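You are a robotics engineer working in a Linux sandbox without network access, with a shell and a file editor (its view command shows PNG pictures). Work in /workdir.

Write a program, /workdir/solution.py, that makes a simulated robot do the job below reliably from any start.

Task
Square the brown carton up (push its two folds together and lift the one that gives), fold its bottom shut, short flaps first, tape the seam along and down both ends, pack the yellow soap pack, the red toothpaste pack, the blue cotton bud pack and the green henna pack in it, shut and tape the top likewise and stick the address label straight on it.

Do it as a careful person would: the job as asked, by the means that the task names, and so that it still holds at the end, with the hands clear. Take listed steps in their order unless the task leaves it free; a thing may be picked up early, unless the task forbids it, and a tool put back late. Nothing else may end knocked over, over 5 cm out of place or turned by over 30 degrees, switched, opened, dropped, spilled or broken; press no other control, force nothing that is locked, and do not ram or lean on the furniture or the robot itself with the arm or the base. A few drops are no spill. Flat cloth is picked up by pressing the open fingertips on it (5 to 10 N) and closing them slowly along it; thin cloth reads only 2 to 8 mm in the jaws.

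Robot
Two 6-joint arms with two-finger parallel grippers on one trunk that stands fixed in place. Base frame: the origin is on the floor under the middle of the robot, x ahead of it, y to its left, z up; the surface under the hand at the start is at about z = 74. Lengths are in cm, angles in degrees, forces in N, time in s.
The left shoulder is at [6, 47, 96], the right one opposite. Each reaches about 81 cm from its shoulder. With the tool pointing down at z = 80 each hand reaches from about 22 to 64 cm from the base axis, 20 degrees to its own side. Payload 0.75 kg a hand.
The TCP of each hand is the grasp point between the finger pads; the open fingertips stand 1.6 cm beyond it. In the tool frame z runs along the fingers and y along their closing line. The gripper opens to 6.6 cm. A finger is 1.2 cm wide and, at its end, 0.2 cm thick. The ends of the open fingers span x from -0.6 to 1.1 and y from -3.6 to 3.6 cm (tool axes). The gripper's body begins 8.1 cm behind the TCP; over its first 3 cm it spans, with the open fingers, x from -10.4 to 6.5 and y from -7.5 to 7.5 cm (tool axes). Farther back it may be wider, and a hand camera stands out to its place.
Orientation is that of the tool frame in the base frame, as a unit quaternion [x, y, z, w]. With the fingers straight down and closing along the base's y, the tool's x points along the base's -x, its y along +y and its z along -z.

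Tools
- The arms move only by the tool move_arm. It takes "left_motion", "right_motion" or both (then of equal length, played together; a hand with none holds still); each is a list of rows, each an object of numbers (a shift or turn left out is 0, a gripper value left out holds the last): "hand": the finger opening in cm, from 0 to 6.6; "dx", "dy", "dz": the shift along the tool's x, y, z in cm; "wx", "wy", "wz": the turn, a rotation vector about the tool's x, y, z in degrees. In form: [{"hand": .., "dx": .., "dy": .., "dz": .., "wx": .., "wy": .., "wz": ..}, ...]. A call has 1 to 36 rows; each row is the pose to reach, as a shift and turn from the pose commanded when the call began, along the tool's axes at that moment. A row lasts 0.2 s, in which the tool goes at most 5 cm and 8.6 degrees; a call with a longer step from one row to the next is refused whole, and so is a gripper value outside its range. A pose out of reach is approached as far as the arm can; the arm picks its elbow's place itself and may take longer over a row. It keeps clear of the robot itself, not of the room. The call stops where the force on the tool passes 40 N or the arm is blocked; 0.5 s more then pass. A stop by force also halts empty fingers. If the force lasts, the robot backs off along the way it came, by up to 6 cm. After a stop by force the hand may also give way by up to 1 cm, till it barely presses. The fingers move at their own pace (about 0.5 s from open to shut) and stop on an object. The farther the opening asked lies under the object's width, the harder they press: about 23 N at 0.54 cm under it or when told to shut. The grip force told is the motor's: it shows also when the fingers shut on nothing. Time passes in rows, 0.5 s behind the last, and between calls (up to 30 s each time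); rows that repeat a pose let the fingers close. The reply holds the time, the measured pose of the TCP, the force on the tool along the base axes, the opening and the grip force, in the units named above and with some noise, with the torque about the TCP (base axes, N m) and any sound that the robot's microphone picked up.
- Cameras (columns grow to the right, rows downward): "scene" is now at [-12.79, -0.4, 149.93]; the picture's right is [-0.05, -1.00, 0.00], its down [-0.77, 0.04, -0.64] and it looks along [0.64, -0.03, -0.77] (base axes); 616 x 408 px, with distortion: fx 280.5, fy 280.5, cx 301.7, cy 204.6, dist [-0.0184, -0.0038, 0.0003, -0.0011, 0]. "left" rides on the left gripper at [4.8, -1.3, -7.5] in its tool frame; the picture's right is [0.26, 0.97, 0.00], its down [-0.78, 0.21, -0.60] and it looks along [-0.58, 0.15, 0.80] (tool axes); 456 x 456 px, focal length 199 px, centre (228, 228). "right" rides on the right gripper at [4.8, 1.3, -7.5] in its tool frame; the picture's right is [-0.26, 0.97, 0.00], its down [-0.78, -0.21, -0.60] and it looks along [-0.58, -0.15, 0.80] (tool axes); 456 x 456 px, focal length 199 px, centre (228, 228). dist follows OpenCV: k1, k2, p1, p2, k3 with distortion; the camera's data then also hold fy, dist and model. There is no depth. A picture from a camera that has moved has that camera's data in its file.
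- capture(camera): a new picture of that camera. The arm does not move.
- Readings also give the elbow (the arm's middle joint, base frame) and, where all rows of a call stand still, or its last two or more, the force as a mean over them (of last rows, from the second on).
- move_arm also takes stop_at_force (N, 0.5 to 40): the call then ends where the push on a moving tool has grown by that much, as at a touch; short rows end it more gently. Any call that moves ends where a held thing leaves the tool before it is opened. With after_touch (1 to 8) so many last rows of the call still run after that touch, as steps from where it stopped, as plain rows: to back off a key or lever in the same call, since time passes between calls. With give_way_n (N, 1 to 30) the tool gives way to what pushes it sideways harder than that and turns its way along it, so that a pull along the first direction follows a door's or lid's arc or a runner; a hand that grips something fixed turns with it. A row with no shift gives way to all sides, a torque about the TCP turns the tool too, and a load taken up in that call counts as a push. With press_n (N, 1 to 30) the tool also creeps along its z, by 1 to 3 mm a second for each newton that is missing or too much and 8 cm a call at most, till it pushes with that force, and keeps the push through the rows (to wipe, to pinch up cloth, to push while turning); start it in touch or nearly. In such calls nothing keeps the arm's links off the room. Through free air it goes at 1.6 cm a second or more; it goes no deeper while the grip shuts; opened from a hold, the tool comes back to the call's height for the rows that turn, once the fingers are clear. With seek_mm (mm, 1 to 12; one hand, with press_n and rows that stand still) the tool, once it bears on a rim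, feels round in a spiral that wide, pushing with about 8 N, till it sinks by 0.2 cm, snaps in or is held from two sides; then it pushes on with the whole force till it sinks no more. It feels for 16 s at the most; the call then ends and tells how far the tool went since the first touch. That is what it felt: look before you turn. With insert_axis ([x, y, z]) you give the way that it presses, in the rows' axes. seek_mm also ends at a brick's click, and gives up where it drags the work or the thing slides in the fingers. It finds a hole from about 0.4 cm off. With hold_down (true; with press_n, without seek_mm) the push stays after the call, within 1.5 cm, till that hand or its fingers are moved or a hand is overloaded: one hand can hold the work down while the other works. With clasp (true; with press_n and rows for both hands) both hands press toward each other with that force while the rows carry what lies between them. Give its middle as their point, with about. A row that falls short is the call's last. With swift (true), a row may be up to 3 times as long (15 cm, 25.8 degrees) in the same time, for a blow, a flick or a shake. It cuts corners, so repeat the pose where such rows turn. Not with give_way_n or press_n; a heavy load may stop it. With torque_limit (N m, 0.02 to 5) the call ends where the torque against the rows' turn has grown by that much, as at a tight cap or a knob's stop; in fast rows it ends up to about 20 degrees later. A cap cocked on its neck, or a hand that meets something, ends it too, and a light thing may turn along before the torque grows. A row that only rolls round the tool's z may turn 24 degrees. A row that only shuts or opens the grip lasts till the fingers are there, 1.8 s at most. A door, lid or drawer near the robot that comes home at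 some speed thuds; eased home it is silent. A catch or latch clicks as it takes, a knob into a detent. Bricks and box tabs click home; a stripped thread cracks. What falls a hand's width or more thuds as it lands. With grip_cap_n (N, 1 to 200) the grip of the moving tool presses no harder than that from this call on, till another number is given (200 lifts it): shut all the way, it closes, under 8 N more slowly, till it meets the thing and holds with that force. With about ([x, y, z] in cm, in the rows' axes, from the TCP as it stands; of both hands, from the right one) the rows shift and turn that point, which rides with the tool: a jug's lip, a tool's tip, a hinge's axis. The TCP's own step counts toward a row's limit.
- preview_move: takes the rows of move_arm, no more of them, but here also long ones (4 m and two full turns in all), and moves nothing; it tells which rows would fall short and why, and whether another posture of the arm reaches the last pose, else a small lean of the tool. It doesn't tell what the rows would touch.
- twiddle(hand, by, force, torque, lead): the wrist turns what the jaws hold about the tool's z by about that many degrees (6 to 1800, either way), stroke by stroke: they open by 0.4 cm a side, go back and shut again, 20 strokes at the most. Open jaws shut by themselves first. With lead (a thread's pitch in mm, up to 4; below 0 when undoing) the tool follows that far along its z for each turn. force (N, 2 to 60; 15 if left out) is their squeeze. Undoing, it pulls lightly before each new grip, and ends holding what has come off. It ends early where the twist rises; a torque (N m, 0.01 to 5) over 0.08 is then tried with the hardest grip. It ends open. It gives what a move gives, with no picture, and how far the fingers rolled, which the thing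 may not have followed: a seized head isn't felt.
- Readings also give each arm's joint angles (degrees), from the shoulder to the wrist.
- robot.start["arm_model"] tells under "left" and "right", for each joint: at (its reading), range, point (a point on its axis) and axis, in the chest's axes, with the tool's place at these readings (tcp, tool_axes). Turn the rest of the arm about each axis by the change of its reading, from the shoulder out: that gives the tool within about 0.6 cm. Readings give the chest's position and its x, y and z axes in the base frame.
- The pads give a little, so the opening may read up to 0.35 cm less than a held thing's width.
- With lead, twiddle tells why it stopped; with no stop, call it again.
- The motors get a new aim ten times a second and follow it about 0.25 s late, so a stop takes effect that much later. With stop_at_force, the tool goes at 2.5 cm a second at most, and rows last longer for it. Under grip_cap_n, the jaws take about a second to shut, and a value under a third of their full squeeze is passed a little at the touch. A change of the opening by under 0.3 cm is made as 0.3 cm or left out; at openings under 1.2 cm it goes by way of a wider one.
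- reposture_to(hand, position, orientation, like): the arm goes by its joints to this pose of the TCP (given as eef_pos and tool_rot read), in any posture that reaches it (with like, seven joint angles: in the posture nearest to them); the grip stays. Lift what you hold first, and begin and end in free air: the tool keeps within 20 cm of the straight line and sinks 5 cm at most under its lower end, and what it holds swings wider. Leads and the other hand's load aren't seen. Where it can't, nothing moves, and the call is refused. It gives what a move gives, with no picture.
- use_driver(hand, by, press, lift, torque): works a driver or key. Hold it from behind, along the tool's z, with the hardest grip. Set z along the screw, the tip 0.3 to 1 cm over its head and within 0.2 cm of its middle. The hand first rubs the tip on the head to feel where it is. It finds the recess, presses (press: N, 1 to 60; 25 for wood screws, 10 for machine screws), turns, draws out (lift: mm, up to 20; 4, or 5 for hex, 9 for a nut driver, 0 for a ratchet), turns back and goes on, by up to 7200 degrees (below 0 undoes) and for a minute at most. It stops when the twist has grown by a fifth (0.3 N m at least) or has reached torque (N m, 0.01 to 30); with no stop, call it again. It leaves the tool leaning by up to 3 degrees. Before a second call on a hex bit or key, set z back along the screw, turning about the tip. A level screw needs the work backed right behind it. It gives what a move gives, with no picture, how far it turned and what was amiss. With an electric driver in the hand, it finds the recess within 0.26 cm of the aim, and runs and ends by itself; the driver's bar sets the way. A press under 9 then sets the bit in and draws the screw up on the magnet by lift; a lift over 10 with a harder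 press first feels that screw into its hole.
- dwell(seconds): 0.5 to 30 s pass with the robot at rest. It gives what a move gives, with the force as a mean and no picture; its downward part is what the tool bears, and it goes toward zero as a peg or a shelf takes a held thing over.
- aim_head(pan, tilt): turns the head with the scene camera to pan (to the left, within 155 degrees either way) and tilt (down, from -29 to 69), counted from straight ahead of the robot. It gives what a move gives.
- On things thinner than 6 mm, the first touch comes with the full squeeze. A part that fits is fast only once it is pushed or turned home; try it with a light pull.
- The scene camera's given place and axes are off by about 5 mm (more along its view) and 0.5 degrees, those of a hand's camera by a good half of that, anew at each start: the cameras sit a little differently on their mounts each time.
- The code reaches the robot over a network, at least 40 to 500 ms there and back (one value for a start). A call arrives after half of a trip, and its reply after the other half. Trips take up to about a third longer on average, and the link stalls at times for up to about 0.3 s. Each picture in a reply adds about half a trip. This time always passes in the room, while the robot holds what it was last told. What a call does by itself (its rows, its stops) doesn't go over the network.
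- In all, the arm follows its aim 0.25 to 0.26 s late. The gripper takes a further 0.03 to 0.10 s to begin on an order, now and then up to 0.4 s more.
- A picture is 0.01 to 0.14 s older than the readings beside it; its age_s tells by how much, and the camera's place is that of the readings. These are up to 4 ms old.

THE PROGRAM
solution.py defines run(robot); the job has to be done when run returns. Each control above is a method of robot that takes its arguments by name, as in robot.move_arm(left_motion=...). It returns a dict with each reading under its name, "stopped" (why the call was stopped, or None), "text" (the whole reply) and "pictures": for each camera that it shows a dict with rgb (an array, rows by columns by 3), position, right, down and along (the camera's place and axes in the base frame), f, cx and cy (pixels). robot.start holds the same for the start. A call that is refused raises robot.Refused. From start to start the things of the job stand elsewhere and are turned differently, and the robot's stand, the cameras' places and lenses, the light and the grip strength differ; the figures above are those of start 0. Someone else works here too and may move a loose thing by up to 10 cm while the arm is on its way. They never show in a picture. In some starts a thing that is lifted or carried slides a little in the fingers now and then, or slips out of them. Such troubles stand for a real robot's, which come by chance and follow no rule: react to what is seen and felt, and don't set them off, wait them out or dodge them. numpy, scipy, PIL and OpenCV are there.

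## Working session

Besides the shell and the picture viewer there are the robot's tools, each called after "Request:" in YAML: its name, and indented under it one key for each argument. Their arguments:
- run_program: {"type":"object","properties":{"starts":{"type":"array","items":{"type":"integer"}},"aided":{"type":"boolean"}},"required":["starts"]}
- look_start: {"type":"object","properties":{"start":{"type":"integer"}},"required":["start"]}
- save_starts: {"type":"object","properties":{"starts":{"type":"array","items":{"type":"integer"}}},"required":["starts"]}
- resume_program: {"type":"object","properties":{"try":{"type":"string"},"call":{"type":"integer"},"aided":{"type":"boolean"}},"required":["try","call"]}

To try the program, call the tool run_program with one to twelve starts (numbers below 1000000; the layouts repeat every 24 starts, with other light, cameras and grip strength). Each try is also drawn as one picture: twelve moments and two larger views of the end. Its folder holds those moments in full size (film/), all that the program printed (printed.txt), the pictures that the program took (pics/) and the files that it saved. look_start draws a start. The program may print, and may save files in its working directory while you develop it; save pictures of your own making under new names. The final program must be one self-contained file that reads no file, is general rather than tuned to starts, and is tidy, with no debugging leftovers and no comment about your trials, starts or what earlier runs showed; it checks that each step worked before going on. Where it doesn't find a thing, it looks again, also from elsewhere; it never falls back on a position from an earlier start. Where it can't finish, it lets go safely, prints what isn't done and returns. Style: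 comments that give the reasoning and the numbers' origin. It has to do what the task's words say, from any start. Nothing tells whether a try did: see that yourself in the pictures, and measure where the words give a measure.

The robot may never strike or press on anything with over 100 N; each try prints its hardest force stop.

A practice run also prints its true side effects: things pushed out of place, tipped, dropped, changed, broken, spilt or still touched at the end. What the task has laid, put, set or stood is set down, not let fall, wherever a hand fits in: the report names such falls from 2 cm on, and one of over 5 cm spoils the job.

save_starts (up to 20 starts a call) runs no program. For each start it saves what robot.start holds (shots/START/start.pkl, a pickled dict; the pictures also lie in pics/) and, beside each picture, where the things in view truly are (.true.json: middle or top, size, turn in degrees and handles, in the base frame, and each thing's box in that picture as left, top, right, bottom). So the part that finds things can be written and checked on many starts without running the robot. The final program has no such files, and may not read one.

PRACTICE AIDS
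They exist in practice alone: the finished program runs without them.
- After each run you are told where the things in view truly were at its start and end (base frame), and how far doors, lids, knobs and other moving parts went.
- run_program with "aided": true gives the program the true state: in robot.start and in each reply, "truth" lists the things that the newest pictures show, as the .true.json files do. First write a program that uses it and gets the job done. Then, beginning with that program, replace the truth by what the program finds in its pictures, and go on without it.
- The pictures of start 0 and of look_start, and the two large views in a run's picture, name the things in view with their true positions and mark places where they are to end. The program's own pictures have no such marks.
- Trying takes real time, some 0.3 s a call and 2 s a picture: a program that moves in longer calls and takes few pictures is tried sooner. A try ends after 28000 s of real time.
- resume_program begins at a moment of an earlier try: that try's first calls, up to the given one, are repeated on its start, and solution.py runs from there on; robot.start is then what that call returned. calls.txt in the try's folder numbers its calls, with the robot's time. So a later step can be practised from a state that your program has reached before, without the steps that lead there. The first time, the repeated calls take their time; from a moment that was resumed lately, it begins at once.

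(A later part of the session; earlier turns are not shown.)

```bash
cd /workdir && python3 - <<'E'
import glob,cv2,numpy as np
ims=[]
for s in range(136,148):
    f=sorted(glob.glob(f'runs/095_start{s}/pics/*_scene.png'))[-1]
    im=cv2.imread(f);h,w=im.shape[:2]
    c=im[h//2-30:h//2+90,w//2-30:w//2+90]
    c=cv2.resize(c,None,fx=3.2,fy=3.2,interpolation=cv2.INTER_CUBIC)
    cv2.putText(c,str(s),(5,20),0,0.7,(0,255,255),2)
    ims.append(c)
cv2.imwrite('v/t.png',np.vstack([np.hstack(ims[i:i+4]) for i in (0,4,8)]))
E
ls runs/095_start138/pics | grep png | tr '\n' ' '; echo; ls runs/095_start146/pics | grep png | tr '\n' ' '
```

```text
000_left.png 000_right.png 000_scene.png 004_scene.png 005_scene.png 009_left.png 013_left.png 017_left.png 021_left.png 025_left.png 031_right.png 035_right.png 039_right.png 043_right.png 047_right.png 050_scene.png 051_scene.png 052_scene.png 053_scene.png 054_scene.png 055_scene.png 056_scene.png 059_scene.png 066_scene.png 068_scene.png 093_scene.png 095_scene.png 116_scene.png 120_scene.png 132_scene.png 134_scene.png 144_scene.png 146_scene.png 154_scene.png 156_scene.png 158_scene.png 159_scene.png 162_right.png 164_right.png 172_right.png 175_right.png 186_right.png 189_right.png 191_right.png 203_right.png 210_scene.png 215_scene.png 226_scene.png 231_scene.png 238_scene.png 239_scene.png 241_left.png 243_left.png 250_scene.png 252_scene.png 259_left.png 262_scene.png 264_left.png 266_left.png 273_scene.png 275_scene.png 282_left.png 285_scene.png 287_left.png 289_left.png 294_scene.png 296_scene.png 303_left.png 306_scene.png 308_left.png 310_left.png 317_scene.png 319_scene.png 326_left.png 329_scene.png 334_scene.png 344_scene.png 346_scene.png 373_scene.png 375_scene.png 377_scene.png 378_scene.png 381_right.png 383_right.png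 395_scene.png 397_scene.png 399_scene.png 400_scene.png 403_right.png 405_right.png 414_right.png 418_right.png 430_right.png 433_right.png 435_right.png 449_right.png 456_scene.png 460_scene.png 470_scene.png 471_scene.png 474_right.png 482_scene.png 495_scene.png 
000_left.png 000_right.png 000_scene.png 004_scene.png 005_scene.png 009_left.png 013_left.png 017_left.png 021_left.png 025_left.png 031_right.png 035_right.png 039_right.png 043_right.png 047_right.png 050_scene.png 051_scene.png 052_scene.png 053_scene.png 054_scene.png 055_scene.png 056_scene.png 059_scene.png 066_scene.png 068_scene.png 092_scene.png 094_scene.png 114_scene.png 119_scene.png 131_scene.png 133_scene.png 146_scene.png 148_scene.png 156_scene.png 158_scene.png 160_scene.png 161_scene.png 163_right.png 165_right.png 173_right.png 176_right.png 187_right.png 190_right.png 192_right.png 203_right.png 209_scene.png 214_scene.png 225_scene.png 230_scene.png 240_scene.png 245_scene.png 255_scene.png 260_scene.png 269_scene.png 274_scene.png 280_scene.png 281_scene.png 283_left.png 285_left.png 290_scene.png 292_scene.png 299_left.png 306_scene.png 316_scene.png 317_scene.png 319_left.png 321_left.png 326_scene.png 328_scene.png 335_left.png 338_scene.png 340_left.png 342_left.png 349_scene.png 351_scene.png 358_left.png 361_scene.png 363_left.png 365_left.png 372_scene.png 374_scene.png 381_left.png 384_scene.png 388_scene.png 397_scene.png 399_scene.png 428_scene.png 430_scene.png 432_scene.png 433_scene.png 435_right.png 437_right.png 444_right.png 447_right.png 459_right.png 462_right.png 464_right.png 477_right.png 483_scene.png 487_scene.png 497_scene.png 498_scene.png 501_right.png 509_scene.png 522_scene.png 
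```

View /workdir/v/t.png

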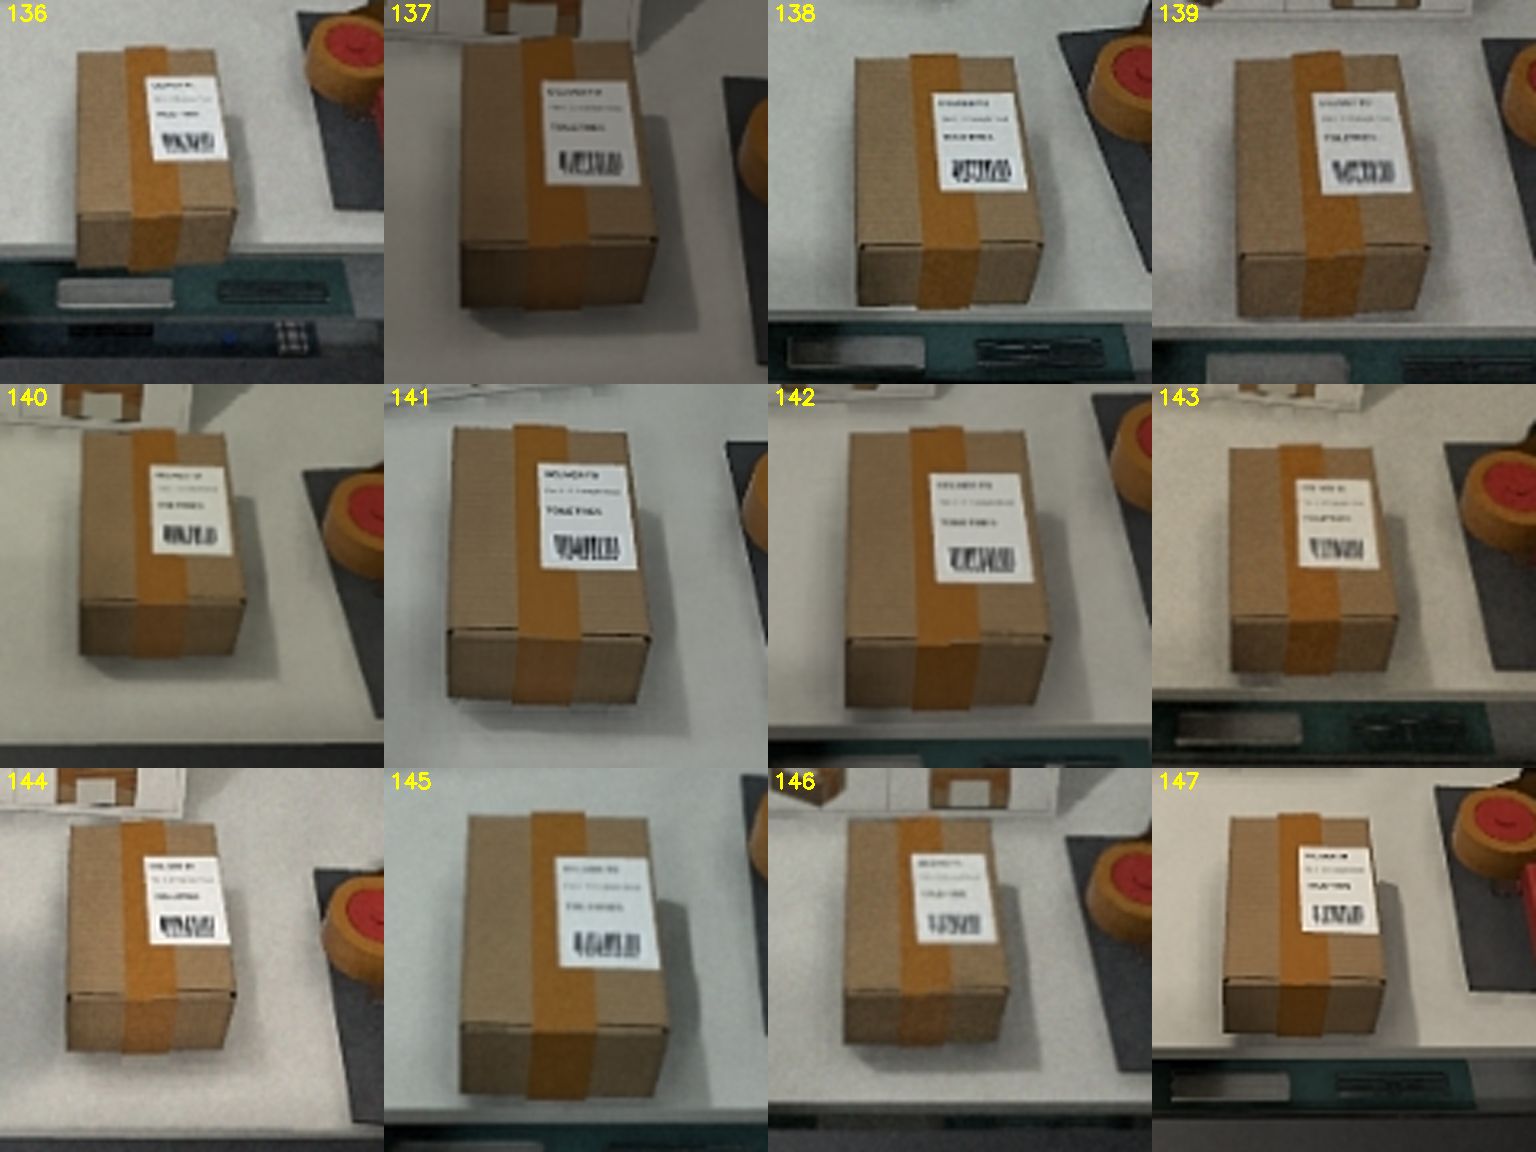

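```bash
cd /workdir && python3 - <<'E'
import cv2,numpy as np
ims=[]
for s,ns in ((138,['378','395','400']),(146,['225','230','240','245','255','260','269','274','280','292','306','316'])):
  for n in ns:
    im=cv2.imread(f'runs/095_start{s}/pics/{n}_scene.png')
    h,w=im.shape[:2]; im=im[h//2-70:h//2+110,w//2-(20 if s==138 else 80):w//2+(160 if s==138 else 100)]
    im=cv2.resize(im,(310,310),interpolation=cv2.INTER_CUBIC)
    cv2.putText(im,f'{s} {n}',(5,20),0,0.7,(0,255,255),2); ims.append(im)
cv2.imwrite('v/t.png',np.vstack([np.hstack(ims[i:i+5]) for i in (0,5,10)]))
E
```

```text
(no output)
```

View /workdir/v/t.png

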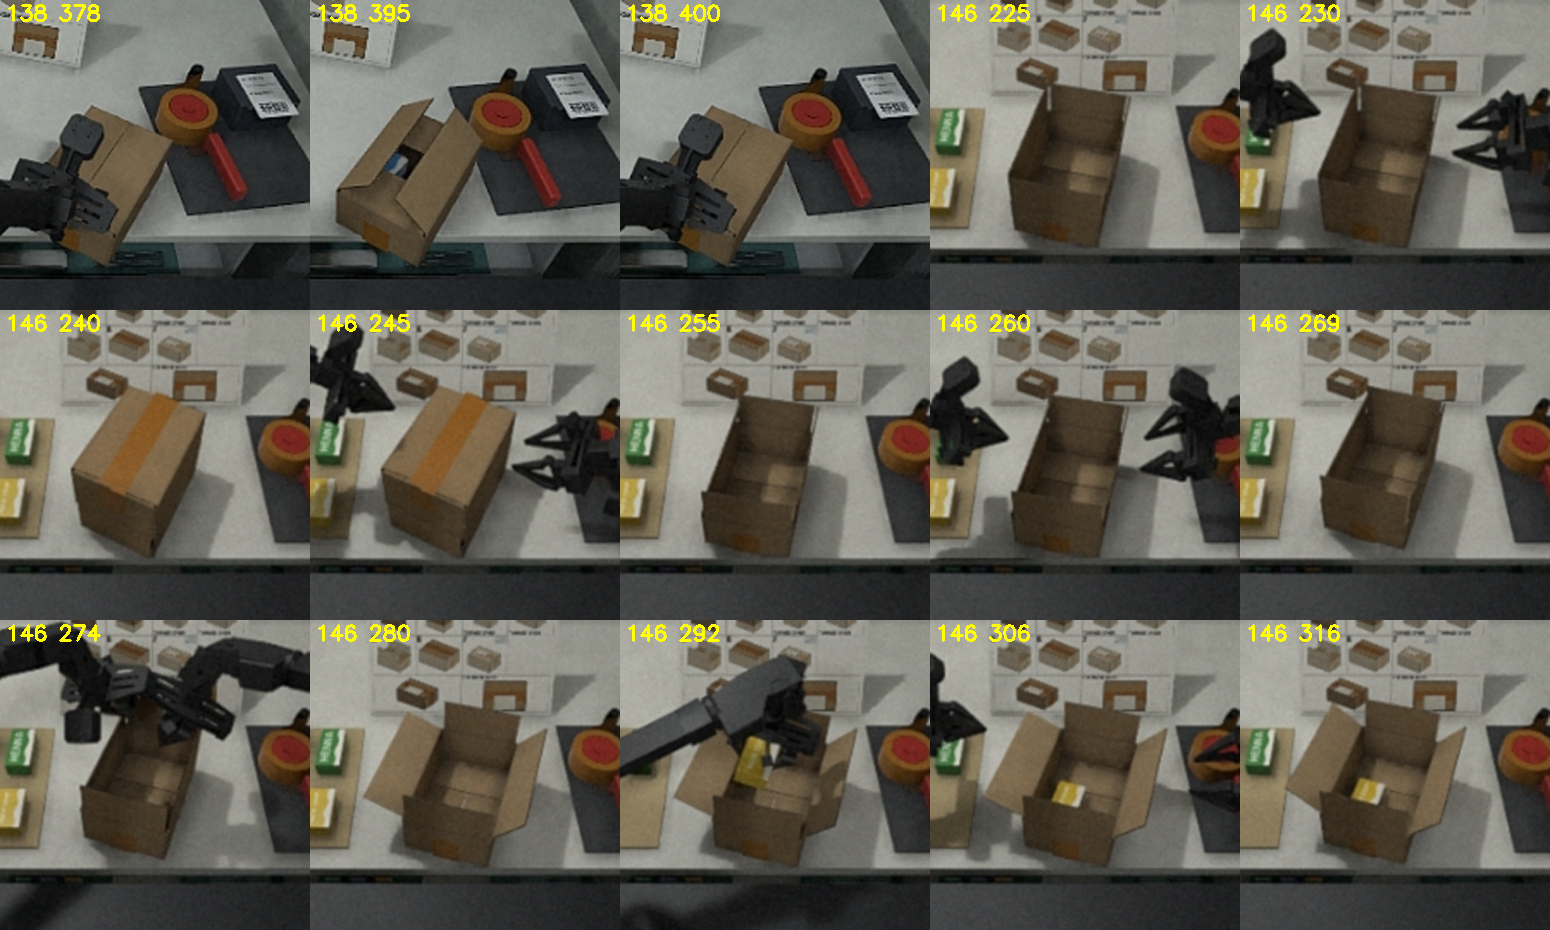

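```bash
cd /workdir && cmp solution.py final_095.py && wc -l solution.py src/*.py && cat exp/hg.py && grep -n "def " solution.py
```

```text
  1869 solution.py
   306 src/core.py
    71 src/dbg.py
   148 src/dev.py
   490 src/eyes.py
     8 src/head.py
   953 src/job.py
    98 src/model.py
    14 src/run.py
  3957 total
import sys,glob,json,pickle
sys.path.insert(0,'/workdir')
exec(open('/workdir/final_090.py').read())
def pic(f):
    d=json.load(open(f[:-4]+'.json')); d['rgb']=cv2.imread(f)[...,::-1]; return d
MO=vec(4.8,1.3,-7.5); MA=np.transpose([unit([-0.26,0.97,0]),unit([-0.78,-0.21,-0.60]),unit([-0.58,-0.15,0.80])])
def held(p,white,roller,axes):
    view=View(p,white).moved(MO,MA)
    red, roll = view.share["red"], view.evidence(tape=1, yellow=1, card=1)
    maps = view.evidence(tape=1, yellow=1, red=1, card=0.5, white=-1), red - roll, red - roll - view.evidence(white=1, dark=1)
    origin, axes, count = snap(view, (ROLL, HUB, HANDLE), maps, roller - axes @ ROLLER, axes, vec(1, 1, 1, 8, 5, 5), (45, 30, 20, 10, 5, 3))
    return origin+axes@ROLLER,axes,count
def frames(d):
    fs=sorted(glob.glob(d+'/pics/*_right.png'))
    fs=[f for f in fs if not f.split('/')[-1].startswith('000')]
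    white=View(pic(fs[0])).white
    out=[]
    for f in fs[5:]:
        p=pic(f); c=np.float32(p['rgb'][15:60,80:150]).mean((0,1))
        if c[0]>1.5*c[1] and c[0]>1.5*c[2]: out.append((f,p))
    return white,out
if __name__=='__main__':
  for d in sorted(sum((glob.glob(f'runs/{r}_start*') for r in sys.argv[1:]),[])):
    white,fr=frames(d); s=''
    G0=aim(0,38,180).T; r,G=G0@(ROLLER-GUN_GRIP),G0
    for k,(f,p) in enumerate(fr):
        if k%6==0: r,G=G0@(ROLLER-GUN_GRIP),G0; s+=' |'
        a,b,c=held(p,white,r,G)
        if c>70: r,G=a,b
        s+=f' {c}'
    print(d[5:],np.round(white),s,flush=True)
23:def vec(*a):
27:def unit(v):
32:def sin(deg):
36:def cos(deg):
40:def wrap(deg, period=360):
44:def level(v):
48:def turn(axis, deg):
52:def rotation(degrees):
57:def heading(deg):
61:def frame_zy(z, y):
68:def aim(toward, dip, roll=0.0):
76:def angle_between(Ra, Rb):
86:def arm_postures(side, p, R):
103:def posture(side, p, R, near=None, margin=0.0):
112:def leeway(side, poses):
120:def ease(side, poses):
126:def posture_for(side, poses, near):
147:    def __init__(self, robot):
158:    def call(self, control, **arguments):
164:    def reading(self, side):
167:    def pose(self, side):
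170:    def correct(self, side, offset):
174:    def joints(self, side):
177:    def opening(self, side):
180:    def angles(self, side, pose, near=None):
183:    def lead(self, side, q0, q1):
188:    def trim(self, side):
193:    def play(self, paths, **options):
232:    def travel(self, then={}, **goals):
263:    def repost(self, side, q):
269:    def go(self, step=3.0, swing=6.5, hold=0, options={}, **goals):
288:    def wait(self, seconds):
291:    def picture(self, camera):
295:def arm_chain(side, q):
311:def jacobian(side, q):
332:    def __init__(self, stance, x, y, yaw, corner=90.0, flaps=(0, 0, 0, 0)):
342:    def but(self, **changes):
346:    def between(self, other, k):
349:    def near(self, other, cm, degrees):
352:    def on_flap(self, which, angle, radius):
360:    def panels(self):
383:    def corners(self):
400:def block(centre, *size):
404:def drum(x, y, radius, *heights):
429:    def __init__(self, picture, white=None):
453:    def pixels(self, points):
461:    def on_level(self, pixel, z):
466:    def moved(self, origin, axes):
471:    def evidence(self, **weights):
475:def sample(image, pixels):
480:def climb(score, start, steps, rounds=2):
494:    def __init__(self, view, points, margin, zoom, *maps):
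501:    def paint(self, parts, numbers=None):
509:    def score(self, parts, numbers=None):
516:def outline(view, parts, inside, reach, spacing=6):
553:    def __init__(self, view, clutter=None, dark=-0.3):
562:    def edges(self, panels):
581:    def fit(self, expected, loose=(), rough=False):
586:        def build(values):
591:        def score(values, edges=4):
597:        def adjust(values, which, steps, **how):
598:            def changed(part):
613:    def search(self, *kinds):
642:    def misfit(self, box):
650:def plan(edge, z):
655:def patches(view, image, z, edge, least, most):
662:def lay(view, parts, maps, centre, yaw, numbers=None, leeway=1.5):
665:    def placed(values):
675:def snap(view, parts, maps, origin, axes, spread, reaches):
678:    def pose(x):
681:    def seen_from(x):
685:    def misses(x):
697:    def __init__(self, arms):
708:    def shot(self, camera):
718:    def placed(self, shot, error, offset):
726:    def view(self, camera="scene"):
729:    def calibrate(self, shots, box):
736:        def unpack(x):
739:        def views(x):
745:        def misses(x):
760:    def flat_carton(self):
770:    def carton(self, expected, loose=(), *others):
784:    def still_there(self, box):
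792:    def taped(self, box):
795:        def redness(middle, way, *across):
804:    def table_edge(self):
820:    def pack(self, name, camera, near=None):
840:    def packed(self, name, box, z):
846:    def gun(self, camera, near=None):
857:    def held_gun(self, roller, axes):
869:    def label(self, camera, near=None):
888:    def paper_over(self, box):
894:    def held_label(self, tip, box):
899:    def label_on(self, box):
922:def crease_torque(angle, rest):
927:def together(steps):
932:def within_reach(side, points, R, axis, most=45, spare=3.0):
934:    def to_spare(deg):
942:def upturned_heading(yaw, poses):
949:def pencil_grip(centre, yaw):
956:def gun_axes(along, pitch):
964:    def __init__(self, robot):
973:    def touch(self, side, point, R, force=NO_FORCE, grip=None, at=TIP):
981:    def where(self, side, at=TIP):
985:    def go(self, **how):
990:    def travel(self, **how):
995:    def shifted(self, side, by, grip=None):
998:    def off(self, side, *moves, grip=None):
1003:    def settle(self, side, within=0.15):
1010:    def jaws(self, side, opening, rows=3):
1013:    def park(self, *sides):
1016:    def look(self, expected=None, *loose):
1023:    def point_camera(self, side, point, toward, dip, roll, distance):
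1031:    def find(self, side, what, finder):
1045:    def approach(self, side, what, finder, hand):
1063:    def confirm(self):
1068:    def attempts(self, what, done, step, tries=3):
1082:    def withdraw(self):
1090:    def clear_hands(self):
1120:    def calibrate(self):
1135:    def survey(self):
1165:    def square_up(self):
1166:        def step(attempt):
1175:    def slide_flat(self):
1177:        def hands(box, height, force, lead=NO_FORCE):
1201:    def lift_fold(self, attempt):
1243:    def overbend(self):
1251:        def fold(angle, shift):
1255:        def stop(shift, dip, gap=0.0, height=0.7, force=0):
1258:        def groove(angle, shift, dip, push, press):
1290:    def stand_up(self):
1293:        def step(attempt):
1296:            def hands(k, force, gap=0.0, lift=0.0):
1320:    def straddle(self, box, side, out, height, grip, lean=0):
1330:    def fold_bottom_short_flaps(self):
1332:        def step(attempt):
1347:    def shift_to(self, place):
1350:        def step(attempt):
1356:            def hands(k, force, gap=0.0, lift=0.0):
1376:    def on_long_flap(self, side, angle, push=1.0, gap=0.0):
1391:    def fold_long_flaps(self, *sides):
1406:    def fold_top_short_flaps(self, pinch):
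1413:        def on_near_flap(angle, radius, force, gap=0.0):
1432:    def shut(self):
1434:        def step(attempt):
1457:    def hold_flaps(self, press):
1461:        def hand(aside, lift, force, grip):
1472:    def lay_gun_ready(self):
1476:        def hand(centre, yaw, height, grip):
1492:    def take_gun(self):
1495:        def hand(place, height):
1517:    def sight_gun(self):
1526:    def twist(self, force):
1531:    def with_gun(self, point, axes, force=NO_FORCE):
1535:    def put_gun_back(self):
1536:        def lying(yaw, height):
1543:        def over_home(height):
1562:    def roller_at(self, along, height, pitch, force=NO_FORCE):
1567:    def follow_gun(self, force):
1573:    def tape_far_wall(self):
1597:    def tape_near_wall(self):
1611:    def lay_strip(self, press):
1635:    def tape(self):
1636:        def step(attempt):
1650:        def slide_gun_home(attempt):
1659:    def turn_over(self):
1661:        def step(attempt):
1664:            def hands(k, force, gap=0.0, lift=0.0):
1687:    def spread_long_flaps(self):
1689:        def step(attempt):
1692:            def hands(angle, radius, gap, push=0.0):
1711:    def take_pack(self, name):
1712:        def hand(place, height):
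1731:    def put_pack_back(self):
1739:    def pack(self, name, aside, floor):
1742:        def step(attempt):
1769:        def look_inside():
1778:    def fill(self):
1785:    def take_label(self):
1787:        def hand(before, height, grip):
1806:    def label(self):
1809:        def step(attempt):
1846:    def steps(self):
1858:def run(robot):
```

```bash
cd /workdir && cat src/eyes.py
```

```text
# ---------------------------------------------------------------- seeing

# Colours against the table's white, as measured in the pictures: log red/green, log green/blue, their
# spread, and the least and greatest brightness.
PALETTE = {"white": (0, 0, 0.05, 0.36, 9), "dark": (-0.03, -0.04, 0.08, 0, 0.33),
           "card": (0.2, 0.29, 0.045, 0.12, 0.7), "board": (0.09, 0.23, 0.035, 0.4, 9),
           "tape": (0.4, 0.72, 0.1, 0.12, 9), "red": (0.95, 0.08, 0.22, 0.08, 9),
           "yellow": (0.15, 0.88, 0.12, 0.25, 9), "cream": (0.1, 0.52, 0.07, 0.3, 9),
           "green": (-0.5, 0.5, 0.2, 0.1, 9), "blue": (-0.45, -0.3, 0.16, 0.36, 9), "navy": (-0.35, -0.55, 0.14, 0, 0.38)}


class View:
    """A picture and its camera. white: the table's colour in that camera; found here if not given."""

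    def __init__(self, picture, white=None):
        self.origin = vec(*picture["position"])
        self.axes = np.array([picture[k] for k in ("right", "down", "along")], float).T
        self.focal = vec(picture["f"], picture.get("fy", picture["f"]))
        self.middle = vec(picture["cx"], picture["cy"])
        self.dist = vec(*picture.get("dist", (0,) * 5))
        rgb = cv2.GaussianBlur(np.asarray(picture["rgb"], np.float32), (0, 0), 0.7)
        if white is None:
            table = sample(rgb, self.pixels(np.mgrid[36:66, -28:22, TABLE:TABLE + 1].reshape(3, -1).T))
            least = table.min(1)
            white = np.median(table[least >= np.percentile(least[least > 0], 88)], axis=0)
        self.white = white
        self.rgb = rgb / np.float32(white)
        self.bright = self.rgb.mean(2)
        r, g, b = np.log(self.rgb + 0.02).transpose(2, 0, 1)
        grain = (0.012 / (self.rgb[..., 1] + 0.02)) ** 2
        odds = {}
        for name, (rg, gb, spread, least, most) in PALETTE.items():
            outside = np.maximum(0, np.maximum(least - self.bright, self.bright - most))
            variance = spread ** 2 + grain
            odds[name] = np.exp(-((r - g - rg) ** 2 + (g - b - gb) ** 2) / (2 * variance) - (outside / 0.05) ** 2) / variance
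        total = sum(odds.values()) + 0.01
        self.share = {name: (odd / total).astype(np.float32) for name, odd in odds.items()}

    def pixels(self, points):
        local = (points - self.origin) @ self.axes
        flat = local[..., :2] / np.maximum(local[..., 2:], 0.5)
        k1, k2, p1, p2, _ = self.dist
        r2 = np.minimum((flat ** 2).sum(-1, keepdims=True), 3)
        slant = p1 * flat[..., 1:] + p2 * flat[..., :1]
        return (flat * (1 + k1 * r2 + k2 * r2 ** 2 + 2 * slant) + r2 * vec(p2, p1)) * self.focal + self.middle

    def on_level(self, pixel, z):
        """Roughly the point at the height z that a pixel shows."""
        ray = self.axes @ np.r_[(pixel - self.middle) / self.focal, 1]
        return self.origin + ray * (z - self.origin[2]) / ray[2]

    def moved(self, origin, axes):
        other = copy.copy(self)
        other.origin, other.axes = origin, axes
        return other

    def evidence(self, **weights):
        return sum(np.float32(weight) * self.share[name] for name, weight in weights.items())


def sample(image, pixels):
    at = np.float32(pixels).reshape(len(pixels), -1, 2)
    return cv2.remap(image, at, None, cv2.INTER_LINEAR).reshape(pixels.shape[:-1] + image.shape[2:])


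def climb(score, start, steps, rounds=2):
    """The values near start with the highest score. steps: how far off each may well be."""
    best, steps = vec(*start), vec(*steps)
    for k in range(rounds):
        corners = np.vstack([np.zeros(len(best)), np.eye(len(best)) * (-0.5) ** k])
        found = minimize(lambda z: -score(best + z * steps), corners[0], method="Nelder-Mead",
                         options=dict(initial_simplex=corners, xatol=0.02, fatol=1e9, maxfev=70 * len(best)))
        best = best + found.x * steps
    return best


class Window:
    """The part of a view round some points, enlarged so that a fraction of a pixel counts."""

    def __init__(self, view, points, margin, zoom, *maps):
        self.view, self.zoom = view, zoom
        at, size = view.pixels(points.reshape(-1, 3)), view.bright.shape[::-1]
        self.low = np.clip(at.min(0) - margin, 0, np.subtract(size, 4)).astype(int)
        (x0, y0), (x1, y1) = self.low, np.clip(at.max(0) + margin, self.low + 4, size).astype(int)
        self.maps = [cv2.resize(image[y0:y1, x0:x1], None, fx=zoom, fy=zoom) for image in maps]

    def paint(self, parts, numbers=None):
        """Which of the convex parts, each given by its corners, covers each pixel; later ones lie on top."""
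        canvas = np.zeros(self.maps[0].shape, np.uint8)
        for corners, number in zip(parts, numbers or [1] * len(parts)):
            at = (self.view.pixels(corners) - self.low + 0.5) * self.zoom - 0.5
            cv2.fillConvexPoly(canvas, cv2.convexHull(np.int32(at * 16)), number, shift=4)
        return canvas

    def score(self, parts, numbers=None):
        """The evidence under the parts, in pixels of the picture. A part's number tells its map, from 1 on."""
        canvas = self.paint(parts, numbers)
        return sum(cv2.mean(image, mask)[0] * cv2.countNonZero(mask) for image, mask in
                   ((image, np.uint8(canvas == k + 1)) for k, image in enumerate(self.maps))) / self.zoom ** 2


def outline(view, parts, inside, reach, spacing=6):
    """Looks for the true outline of convex parts within reach pixels of where they are thought to be. Gives
    points on the parts' outline, where each is seen, and the outline's normal there. inside: a map that
    is 1 on the thing, -1 on what may lie round it and 0 on what may hide it."""
    points, normals = [], []
    for corners in parts:
        at = view.pixels(corners)
        ring = cv2.convexHull(np.float32(at), returnPoints=False)[:, 0]
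        for a, b in zip(ring, np.roll(ring, -1)):
            n = min(round(np.linalg.norm(at[b] - at[a]) / spacing), 100)
            points += [corners[a] + (corners[b] - corners[a]) * (k + 0.5) / n for k in range(n)]
            normals += [unit((at[b] - at[a])[::-1] * (1, -1)) for _ in range(n)]
    points, normals = np.reshape(points, (-1, 3)), np.reshape(normals, (-1, 2))
    at = view.pixels(points)
    window = Window(view, points, 9999, 2, inside)
    beyond = sample(window.paint(parts), 2 * (at + 1.2 * normals) + 0.5) == 0
    steps = np.arange(-reach - 3, reach + 3.1, 0.5)
    lines = at[:, None] + steps[:, None] * normals[:, None]
    colour, belongs = sample(view.rgb, lines), sample(inside, lines)
    # Each place on a line is judged by the colours 2 px to either side, and then set on the steepest change.
    clear = np.minimum(belongs[:, :-8], -belongs[:, 8:])
    slope = np.linalg.norm(colour[:, 5:-3] - colour[:, 3:-5], axis=2)
    merit = (clear > 0.4) * slope * np.exp(-0.5 * (steps[4:-4] / reach) ** 2)
    best = merit[:, 2:-2].argmax(1)[:, None] + np.arange(5)
    weights = np.take_along_axis(slope, best, 1) ** 3 + 1e-12
    shift = (steps[4:-4][best] * weights).sum(1) / weights.sum(1)
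    found = beyond & (merit[:, 2:-2].max(1) > 0)
    return points[found], (at + shift[:, None] * normals)[found], normals[found]


class CartonFinder:
    """Fits the carton's panels to a scene picture: they must cover what has the card's colour, and their
    visible edges must lie on steps in brightness."""

    # Of each wall and its two flaps; an edge that two panels share counts half for each.
    SHARES = np.tile([0.5, 0.5, 0.5, 0.5] + 2 * [0.5, 1, 1, 1], 4)[:, None]

    def __init__(self, view, clutter=None, dark=-0.3):
        self.view = view
        # The card's inner face has the colour of the packs' board, so it counts once the board is known as clutter.
        self.card = view.evidence(card=1, white=-1, board=-0.3 if clutter is None else 1, dark=dark)
        if clutter is not None:
            self.card[clutter] = np.minimum(self.card[clutter], 0)
        shade = np.log(view.bright + 0.03)
        self.slope = np.dstack([cv2.Sobel(shade, -1, *way) / 8 for way in ((1, 0), (0, 1))])

    def edges(self, panels):
        corner, a, b = panels.transpose(1, 0, 2)
        starts, runs = np.stack([corner, corner + b, corner, corner + a], 1), np.stack([a, a, b, b], 1)
        points = (starts[:, :, None] + runs[:, :, None] * np.linspace(0.05, 0.95, 12)[:, None]).reshape(-1, 3)
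        # A point is hidden where the ray to it passes through a panel well in front of it.
        normal = np.cross(a, b)
        inverse = np.linalg.inv(np.stack([a, b, normal / np.linalg.norm(normal, axis=1, keepdims=True)], 1))
        eye, rays = (self.view.origin - corner)[:, None] @ inverse, (points - self.view.origin) @ inverse
        way = -eye[..., 2] / rays[..., 2]
        hit = np.abs(eye[..., :2] + way[..., None] * rays[..., :2] - 0.5).max(-1) < 0.5
        seen = ~(hit & (way < 0.992)).any(0).reshape(-1, 12)
        at = self.view.pixels(points).reshape(-1, 12, 2)
        run = (at[:, -1] - at[:, 0]) / 11
        length = np.linalg.norm(run, axis=1, keepdims=True) + 1e-6
        step = np.abs(sample(self.slope, at) @ (run[:, ::-1] * (1, -1) / length)[..., None])[..., 0]
        # The edges of a panel that is seen edge-on fall together, and must not claim the same step again.
        facing = np.repeat(np.clip(np.abs(eye[..., 2]) / 14, 0.2, 1), 4)[:, None]
        return (self.SHARES * facing * seen * length * (step / (step + 0.04) - 0.3)).sum()

    def fit(self, expected, loose=(), rough=False):
        """The carton that fits best near the expected one, and its score. loose: the flaps that may have moved."""
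        window = Window(self.view, expected.corners(), 60, 1 if rough else 2, self.card)
        lying = expected.stance == LYING

        def build(values):
            x, y, yaw, corner, *flaps = values
            # Flat, the walls stand at 2 degrees to each other; a few more would only be fitted to their shadow.
            return expected.but(x=x, y=y, yaw=yaw, corner=2 if corner < 9 else min(corner, 135), flaps=flaps)

        def score(values, edges=4):
            box = build(values)
            # What can't be seen stays as expected.
            doubt = np.abs(np.subtract(box.flaps, expected.flaps)).sum() + (0 if lying else 4 * abs(box.corner - expected.corner))
            return window.score(box.corners()) + (edges and edges * self.edges(box.panels())) - 0.8 * doubt

        def adjust(values, which, steps, **how):
            def changed(part):
                result = values.copy()
                result[which] = part
                return result
            return changed(climb(lambda part: score(changed(part), **how), values[which], steps, 1))

        values = vec(expected.x, expected.y, expected.yaw, expected.corner, *expected.flaps)
        values = adjust(values, [0, 1, 2], (3, 3, 10), edges=0)
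        for reach in () if rough else (3, 1, 0.5):
            for k in loose:
                values = max((np.r_[values[:4 + k], angle, values[5 + k:]] for angle in (values[4 + k], *range(-75, 120, 6))), key=score)
                values = adjust(values, [4 + k], [3])
            values = adjust(values, [0, 1, 2, 3], reach * vec(0.5, 0.5, 2, 6 if lying else 1.5))
        return build(values), score(values)

    def search(self, *kinds):
        """The best fit to any of these kinds of carton, wherever it is."""
        count, _, stats, middles = cv2.connectedComponentsWithStats(np.uint8(cv2.blur(self.card, (9, 9)) > 0.3))
        # Of the card-coloured patches, the carton is the largest over the table in front of the robot.
        places = [self.view.on_level(middle, TABLE + 3) for middle in middles]
        patches = [k for k in range(1, count) if 15 < places[k][0] < 70 and abs(places[k][1]) < 32]
        if not patches:
            raise Trouble("the carton is not to be seen")
        middle = middles[max(patches, key=lambda k: stats[k, cv2.CC_STAT_AREA])]
        guesses = []
        for kind in kinds:
            if kind.stance == LYING:
                shapes = [kind.but(corner=corner) for corner in (2, 28, 60, 90)]
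            else:
                # Long flaps come to rest spread, straight up or half shut.
                rests = ((-48, -48), (-48, 0), (-48, 54), (0, -48), (-8, -8), (54, 54))
                shapes = [kind] + [kind.but(flaps=(*kind.flaps[:2], *long)) for long in rests]
                shapes += [kind.but(flaps=(kind.flaps[NEAR], 100, *long)) for long in rests if kind.flaps[FAR] < 60]
            for shape in shapes:
                for by in (0, -30, 30, -65, 65):
                    guess = shape.but(yaw=shape.yaw + by)
                    shift = self.view.on_level(middle, guess.centre[2]) - guess.centre
                    guesses.append(self.fit(guess.but(x=guess.x + shift[0], y=guess.y + shift[1]), rough=True))
        fits = []
        for stance in {kind.stance for kind in kinds}:
            best = sorted((fit for fit in guesses if fit[0].stance == stance), key=lambda fit: -fit[1])[:5]
            fits += [self.fit(guess, () if stance == LYING else (LEFT, RIGHT, NEAR, FAR)) for guess, _ in best]
        return max(fits, key=lambda fit: fit[1])

    def misfit(self, box):
        """The share of the carton's outline that is not card, plus the card round it that it leaves out."""
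        corners = box.corners()
        window = Window(self.view, corners, 15, 1, self.card)
        covered, card = window.paint(corners) > 0, window.maps[0]
        return (np.maximum(card, 0)[~covered].sum() + np.maximum(-card - 0.3, 0)[covered].sum()) / max(covered.sum(), 1)


def plan(edge, z):
    """A grid over the table at the height z, 0.3 cm fine."""
    return np.mgrid[edge - 2:edge + 48:0.3, -75:75:0.3, z:z + 1][..., 0].transpose(1, 2, 0)


def patches(view, image, z, edge, least, most):
    """The middles of a map's patches over the table, if they lie at the height z, and have an area within these limits."""
    cells = plan(edge, z)
    outlines = cv2.findContours(np.uint8(sample(image, view.pixels(cells)) > 0.5), cv2.RETR_LIST, cv2.CHAIN_APPROX_NONE)[0]
    return [cells[points[:, 0, 1], points[:, 0, 0]].mean(0) for points in outlines if least < 0.09 * cv2.contourArea(points) < most]


def lay(view, parts, maps, centre, yaw, numbers=None, leeway=1.5):
    """Shifts and turns a thing on its level until its parts lie on their colours. Gives its middle, its
    direction, and the mean evidence under it."""
    def placed(values):
        return [part @ turn(UP, values[2]).T + vec(*values[:2], centre[2]) for part in parts]
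    start = vec(*centre[:2], yaw)
    scale = view.focal[0] / np.linalg.norm(centre - view.origin)
    window = Window(view, np.concatenate(placed(start)), 4 * leeway * scale, 3 if scale < 6 else 1, *maps)
    best = climb(lambda values: window.score(placed(values), numbers), start, leeway * vec(1, 1, 7))
    area = cv2.countNonZero(window.paint(placed(best))) / window.zoom ** 2
    return vec(*best[:2], centre[2]), best[2], window.score(placed(best), numbers) / max(area, 1)


def snap(view, parts, maps, origin, axes, spread, reaches):
    """Shifts and turns a thing until its parts' outlines fit the picture. spread: how far it may well be
    off, in cm and degrees along its own axes. Gives its origin and axes, and how many outline points fit."""
    def pose(x):
        return origin + axes @ x[:3], axes @ rotation(x[3:])

    def seen_from(x):
        p, R = pose(x)
        return view.moved((view.origin - p) @ R, R.T @ view.axes)

    def misses(x):
        return ((seen_from(x).pixels(points) - seen) * normals).sum(1)

    x = np.zeros(6)
    for reach in reaches:
        points, seen, normals = map(np.concatenate, zip(*(outline(seen_from(x), [part], image, reach) for part, image in zip(parts, maps))))
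        noise = max(1, reach / 4)
        x = least_squares(lambda x: np.r_[np.arcsinh(2 * misses(x) / noise) / 2, x / spread], x, x_scale=spread, max_nfev=8).x
    return *pose(x), np.sum(np.abs(misses(x)) < 1)


class Eyes:
    def __init__(self, arms):
        self.arms = arms
        self.white = {}
        self.clutter = self.edge = None
        # How each camera truly sits against what is told of it: shift and turn, a hand's in its tool frame.
        self.error = {camera: np.zeros(6) for camera in ("scene", *SIDE)}
        self.mount = {}
        for side in SIDE:
            (p, R), picture = arms.reading(side), arms.last["pictures"][side]
            self.mount[side] = R.T @ (picture["position"] - p), R.T @ np.transpose([picture[k] for k in ("right", "down", "along")])

    def shot(self, camera):
        """A picture with the camera's place as told, and for a hand the joint readings that go with it."""
        view = View(self.arms.picture(camera), self.white.get(camera))
        self.white[camera] = view.white
        if camera == "scene":
            return camera, view, None
        origin, axes = self.mount[camera]
        R = view.axes @ axes.T
        return camera, view, self.arms.angles(camera, (view.origin - R @ origin, R))

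    def placed(self, shot, error, offset):
        camera, view, angles = shot
        shift, swing = error[camera][:3], rotation(error[camera][3:])
        if camera == "scene":
            return view.moved(view.origin + shift, swing @ view.axes)
        (p, R, _), (origin, axes) = arm_chain(camera, angles + offset[camera]), self.mount[camera]
        return view.moved(p + R @ (origin + shift), R @ swing @ axes)

    def view(self, camera="scene"):
        return self.placed(self.shot(camera), self.error, self.arms.offset)

    def calibrate(self, shots, box):
        """Finds the joints' offsets and the cameras' errors with which the flat carton's outline fits all
        the pictures at once. Returns the share of the outline that then fits to a pixel."""
        # What each unknown may well be: the carton's place, three cameras' errors, two arms' offsets.
        spread = np.r_[2, 2, 2, [0.35] * 3, [0.35] * 3, 2 * [0.3, 0.3, 0.6, 0.3, 0.3, 0.3], 2 * [1, 0.5, 0.5, 3, 3, 3]]
        middle = box.corners().mean((0, 1))

        def unpack(x):
            return dict(zip(self.error, x[3:21].reshape(3, 6))), dict(zip(SIDE, x[21:].reshape(2, 6)))

        def views(x):
            # Moving the cameras against the carton comes to the same as moving the carton.
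            back = turn(UP, -x[2])
            placed = [self.placed(shot, *unpack(x)) for shot in shots]
            return [view.moved(middle + back @ (view.origin - middle - vec(*x[:2], 0)), back @ view.axes) for view in placed]

        def misses(x):
            return np.concatenate([((view.pixels(points) - seen) * normals).sum(1) for view, (points, seen, normals) in zip(views(x), found)])

        x = np.zeros(len(spread))
        for reach in (25, 12, 5, 3):
            found = [outline(view, box.corners(), view.evidence(card=1, board=1, white=-1), reach) for view in views(x)]
            noise = max(1.5, reach / 3)
            x = least_squares(lambda x: np.r_[np.arcsinh(3 * misses(x) / noise) / 3, x / spread], x, x_scale=spread, max_nfev=6).x
        self.error, offset = unpack(x)
        for side in SIDE:
            self.arms.correct(side, offset[side])
        return np.mean(np.abs(misses(x)) < 1)

    # ------------------------------------------------------------ the carton

    def flat_carton(self):
        """Finds the carton as it lies at first, and notes all else that has a colour as clutter."""
        view = self.view()
        finder = CartonFinder(view)
        box, _ = finder.search(Carton(LYING, 40, 0, -90, corner=2))
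        own = Window(view, box.centre, 9999, 1, view.bright).paint(box.corners())
        coloured = np.uint8(view.evidence(white=1, dark=1) < 0.5)
        self.clutter = cv2.dilate(coloured, np.ones((5, 5))) > cv2.dilate(own, np.ones((7, 7)))
        return box

    def carton(self, expected, loose=(), *others):
        """The carton, as expected or, if that fits badly, anywhere and perhaps like one of the others."""
        self.latest = self.view()
        finder = CartonFinder(self.latest, self.clutter)
        # Upright and open, or bottom up and shut, it has nearly the same outline, so both are always tried.
        fit = finder.fit(expected, loose)
        fit = max([fit] + [finder.fit(other.but(x=at.x, y=at.y, yaw=at.yaw), loose) for other in others for at in (other, fit[0])],
                  key=lambda fit: fit[1])
        if finder.misfit(fit[0]) > 0.045:
            wider = finder.search(expected, *others)
            if wider[1] > fit[1] + 100:
                fit = wider
        return fit[0]

    def still_there(self, box):
        """The hands are in the picture, so only a clearly better fit elsewhere counts as a move."""
        self.latest = self.view()
        finder = CartonFinder(self.latest, self.clutter, dark=0)
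        found, _ = finder.fit(box, rough=True)
        window = Window(self.latest, box.corners(), 60, 1, finder.card)
        return found.near(box, 0.8, 3) or window.score(found.corners()) < window.score(box.corners()) + 200

    def taped(self, box):
        """Whether the last look at the carton showed tape all along its seam and down its near wall. Tape
        raises log red/blue over the card's beside it by 0.7, but by only 0.3 where it mirrors the table."""
        def redness(middle, way, *across):
            points = middle + np.multiply.outer((-1, 0, 1), way)[:, None] + np.multiply.outer(across, box.n)
            red, _, blue = sample(self.latest.rgb, self.latest.pixels(points)).mean((0, 1)) + 0.02
            return math.log(red / blue)

        places = [(box.top + along * box.u, box.u, 0.35) for along in range(-9, 10, 3)]
        places.append((box.top - (LENGTH / 2 + CARD) * box.u - 2 * UP, UP / 2, 0.15))
        return all(redness(middle, way, -1, -0.5, 0, 0.5, 1) > redness(middle, way, -6, -5, 5, 6) + least for middle, way, least in places)

    def table_edge(self):
        """Where the bright table top begins, ahead of the robot."""
        view = self.view()
        xs, ys = np.arange(18, 50, 0.25), np.arange(-30, 25)
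        at = view.pixels(np.stack(np.broadcast_arrays(xs, ys[:, None], TABLE), 2))
        bright = sample(view.bright * view.share["white"], at)
        # Its front face shows about half as bright.
        top = cv2.erode(np.uint8(bright > 0.7), np.ones((1, 5)), anchor=(0, 0))
        first = xs[top.argmax(1)][top.any(1)]
        if not len(first):
            raise Trouble("the table is not to be seen")
        self.edge = np.percentile(first, 30)
        return self.edge

    # ------------------------------------------------------------ the other things

    def pack(self, name, camera, near=None):
        """A pack's middle, direction and size as it lies, anywhere or near an earlier sighting."""
        *size, colour = PACKS[name]
        view = self.view(camera)
        # From close by, the yellow pack's shaded sides look orange.
        own = view.evidence(yellow=1, cream=1, tape=0.6 if near else 0) if colour == "yellow" else view.share[colour]
        # Its white band and the glare on its gloss tell nothing, as the table is white too.
        others = {other[3]: 0.5 for other in PACKS.values() if other[3] != colour}
        image = own - view.evidence(board=1, card=0.7, white=0.05, **others) * (view.bright < 0.85)
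        if near:
            guesses = [near]
        else:
            top = size[0] * size[1]
            whole = cv2.morphologyEx(own, cv2.MORPH_CLOSE, np.ones((4, 4)))
            guesses = [(middle - 0.8 * UP, yaw, size) for middle in patches(view, whole, BOARD + size[2] / 2 + 0.8, self.edge, 0.6 * top, 2.8 * top)
                       for yaw in (0, 60, 120) if middle[1] > -25]
        fits = [(*lay(view, [block(0, *size)], [image], centre, yaw), size) for centre, yaw, size in guesses]
        centre, yaw, fit, size = max(fits, key=lambda fit: fit[2], default=(0, 0, 0, 0))
        return (centre, yaw if near else wrap(yaw + 30, 180) - 30, size) if fit > 0.2 else None

    def packed(self, name, box, z):
        """Whether the left hand's camera sees the pack's colour inside the carton, at about the height z."""
        view = self.view("left")
        inside = np.mgrid[-LENGTH / 2:LENGTH / 2:0.25, -WIDTH / 2:WIDTH / 2:0.25].transpose(1, 2, 0) @ (box.u, box.n)
        return sample(view.share[PACKS[name][3]], view.pixels(vec(box.x, box.y, z) + inside)).sum() * 0.25 ** 2 > 3

    def gun(self, camera, near=None):
        """The lying tape gun's middle and direction, anywhere or near an earlier sighting."""
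        view = self.view(camera)
        plain = view.evidence(white=1, dark=0.5, card=0.5, board=0.5)
        maps = view.evidence(tape=1, yellow=1) - plain - view.share["red"], view.share["red"] - plain - view.share["tape"]
        guesses = [near] if near else [(hub - 2.4 * UP - turn(UP, yaw) @ ROLL.mean(0), yaw) for yaw in range(-90, 91, 45)
                                       for hub in patches(view, view.share["red"], BOARD + GUN_HALF + 2.4, self.edge, 15, 60) if hub[1] < 5]
        centre, yaw, fit = max((lay(view, [ROLL, HUB, HANDLE], maps, *guess, [1, 2, 2]) for guess in guesses),
                               key=lambda fit: fit[2], default=(0, 0, 0))
        return (centre, yaw) if fit > 0.5 else None

    def held_gun(self, roller, axes):
        """The roller's place and the gun's axes in the right hand's frame, from about these; None if it is not there."""
        camera, view, _ = self.shot("right")
        origin, mount = self.mount[camera]
        view = view.moved(origin + self.error[camera][:3], rotation(self.error[camera][3:]) @ mount)
        red, roll = view.share["red"], view.evidence(tape=1, yellow=1, card=1)
        maps = view.evidence(tape=1, yellow=1, red=1, card=0.5, white=-1), red - roll, red - roll - view.evidence(white=1, dark=1)
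        origin, axes, count = snap(view, (ROLL, HUB, HANDLE), maps, roller - axes @ ROLLER, axes,
                                   vec(1, 1, 1, 8, 5, 5), (45, 30, 20, 10, 5, 3))
        # In good light some 170 points fit; in the hand's own shadow, a third of them.
        return (origin + axes @ ROLLER, axes) if count > 45 else None

    def label(self, camera, near=None):
        """The label's middle and direction on its feeder, anywhere or near an earlier sighting."""
        view = self.view(camera)
        paper = np.clip((view.bright - 0.35) / 0.25, 0, 1) * view.share["white"]
        # Unlike the white table, the label has its feeder's dark rim all round it.
        sizes, maps = (np.add(LABEL, 1.4), LABEL), [2 - 4 * paper, 2 * paper - 1]
        if not near:
            cells = plan(self.edge, FEEDER)[:, :200]
            around = np.mgrid[-9:9.1:0.3, -9:9.1:0.3].transpose(1, 2, 0)
            found = []
            for yaw in range(-35, 36, 7):
                outer, inner = ((np.abs(around @ turn(UP, yaw)[:2, :2]) < np.divide(size, 2)).all(2) for size in sizes)
                match = sum(cv2.filter2D(sample(image, view.pixels(cells)), -1, np.float32(part))
                            for image, part in zip(maps, (outer & ~inner, inner)))
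                found.append((match.max(), cells.reshape(-1, 3)[match.argmax()], yaw))
            near = max(found, key=lambda place: place[0])[1:]
        centre, yaw, fit = lay(view, [block(0, *size, 0) for size in sizes], maps, *near, [1, 2], leeway=0.7)
        return (centre, yaw) if fit > 0.7 else None

    def paper_over(self, box):
        """Where the last picture of the carton shows paper before its top; past its edge the table would pass for that."""
        view = self.latest
        paper = view.evidence(white=1, card=-1, tape=-1, board=-1) * (view.bright > 0.3)
        return paper * Window(view, box.top, 9999, 1, paper).paint([box.top + block(0, LENGTH, WIDTH, 0) @ turn(UP, box.yaw).T])

    def held_label(self, tip, box):
        """Whether the label hangs from that fingertip over the carton."""
        hanging = block(0, *LABEL, 0) @ turn([0, 1, 0], 30).T
        return lay(self.latest, [hanging], [self.paper_over(box)], tip + 3.8 * box.u - 2.2 * UP, box.yaw, leeway=0.7)[2] > 0.3

    def label_on(self, box):
        """The label's middle and direction on the carton."""
        centre, yaw, fit = lay(self.latest, [block(0, *LABEL, 0)], [self.paper_over(box)], box.top - 3 * box.n, box.yaw)
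        return (centre, yaw) if fit > 0.4 else None
```

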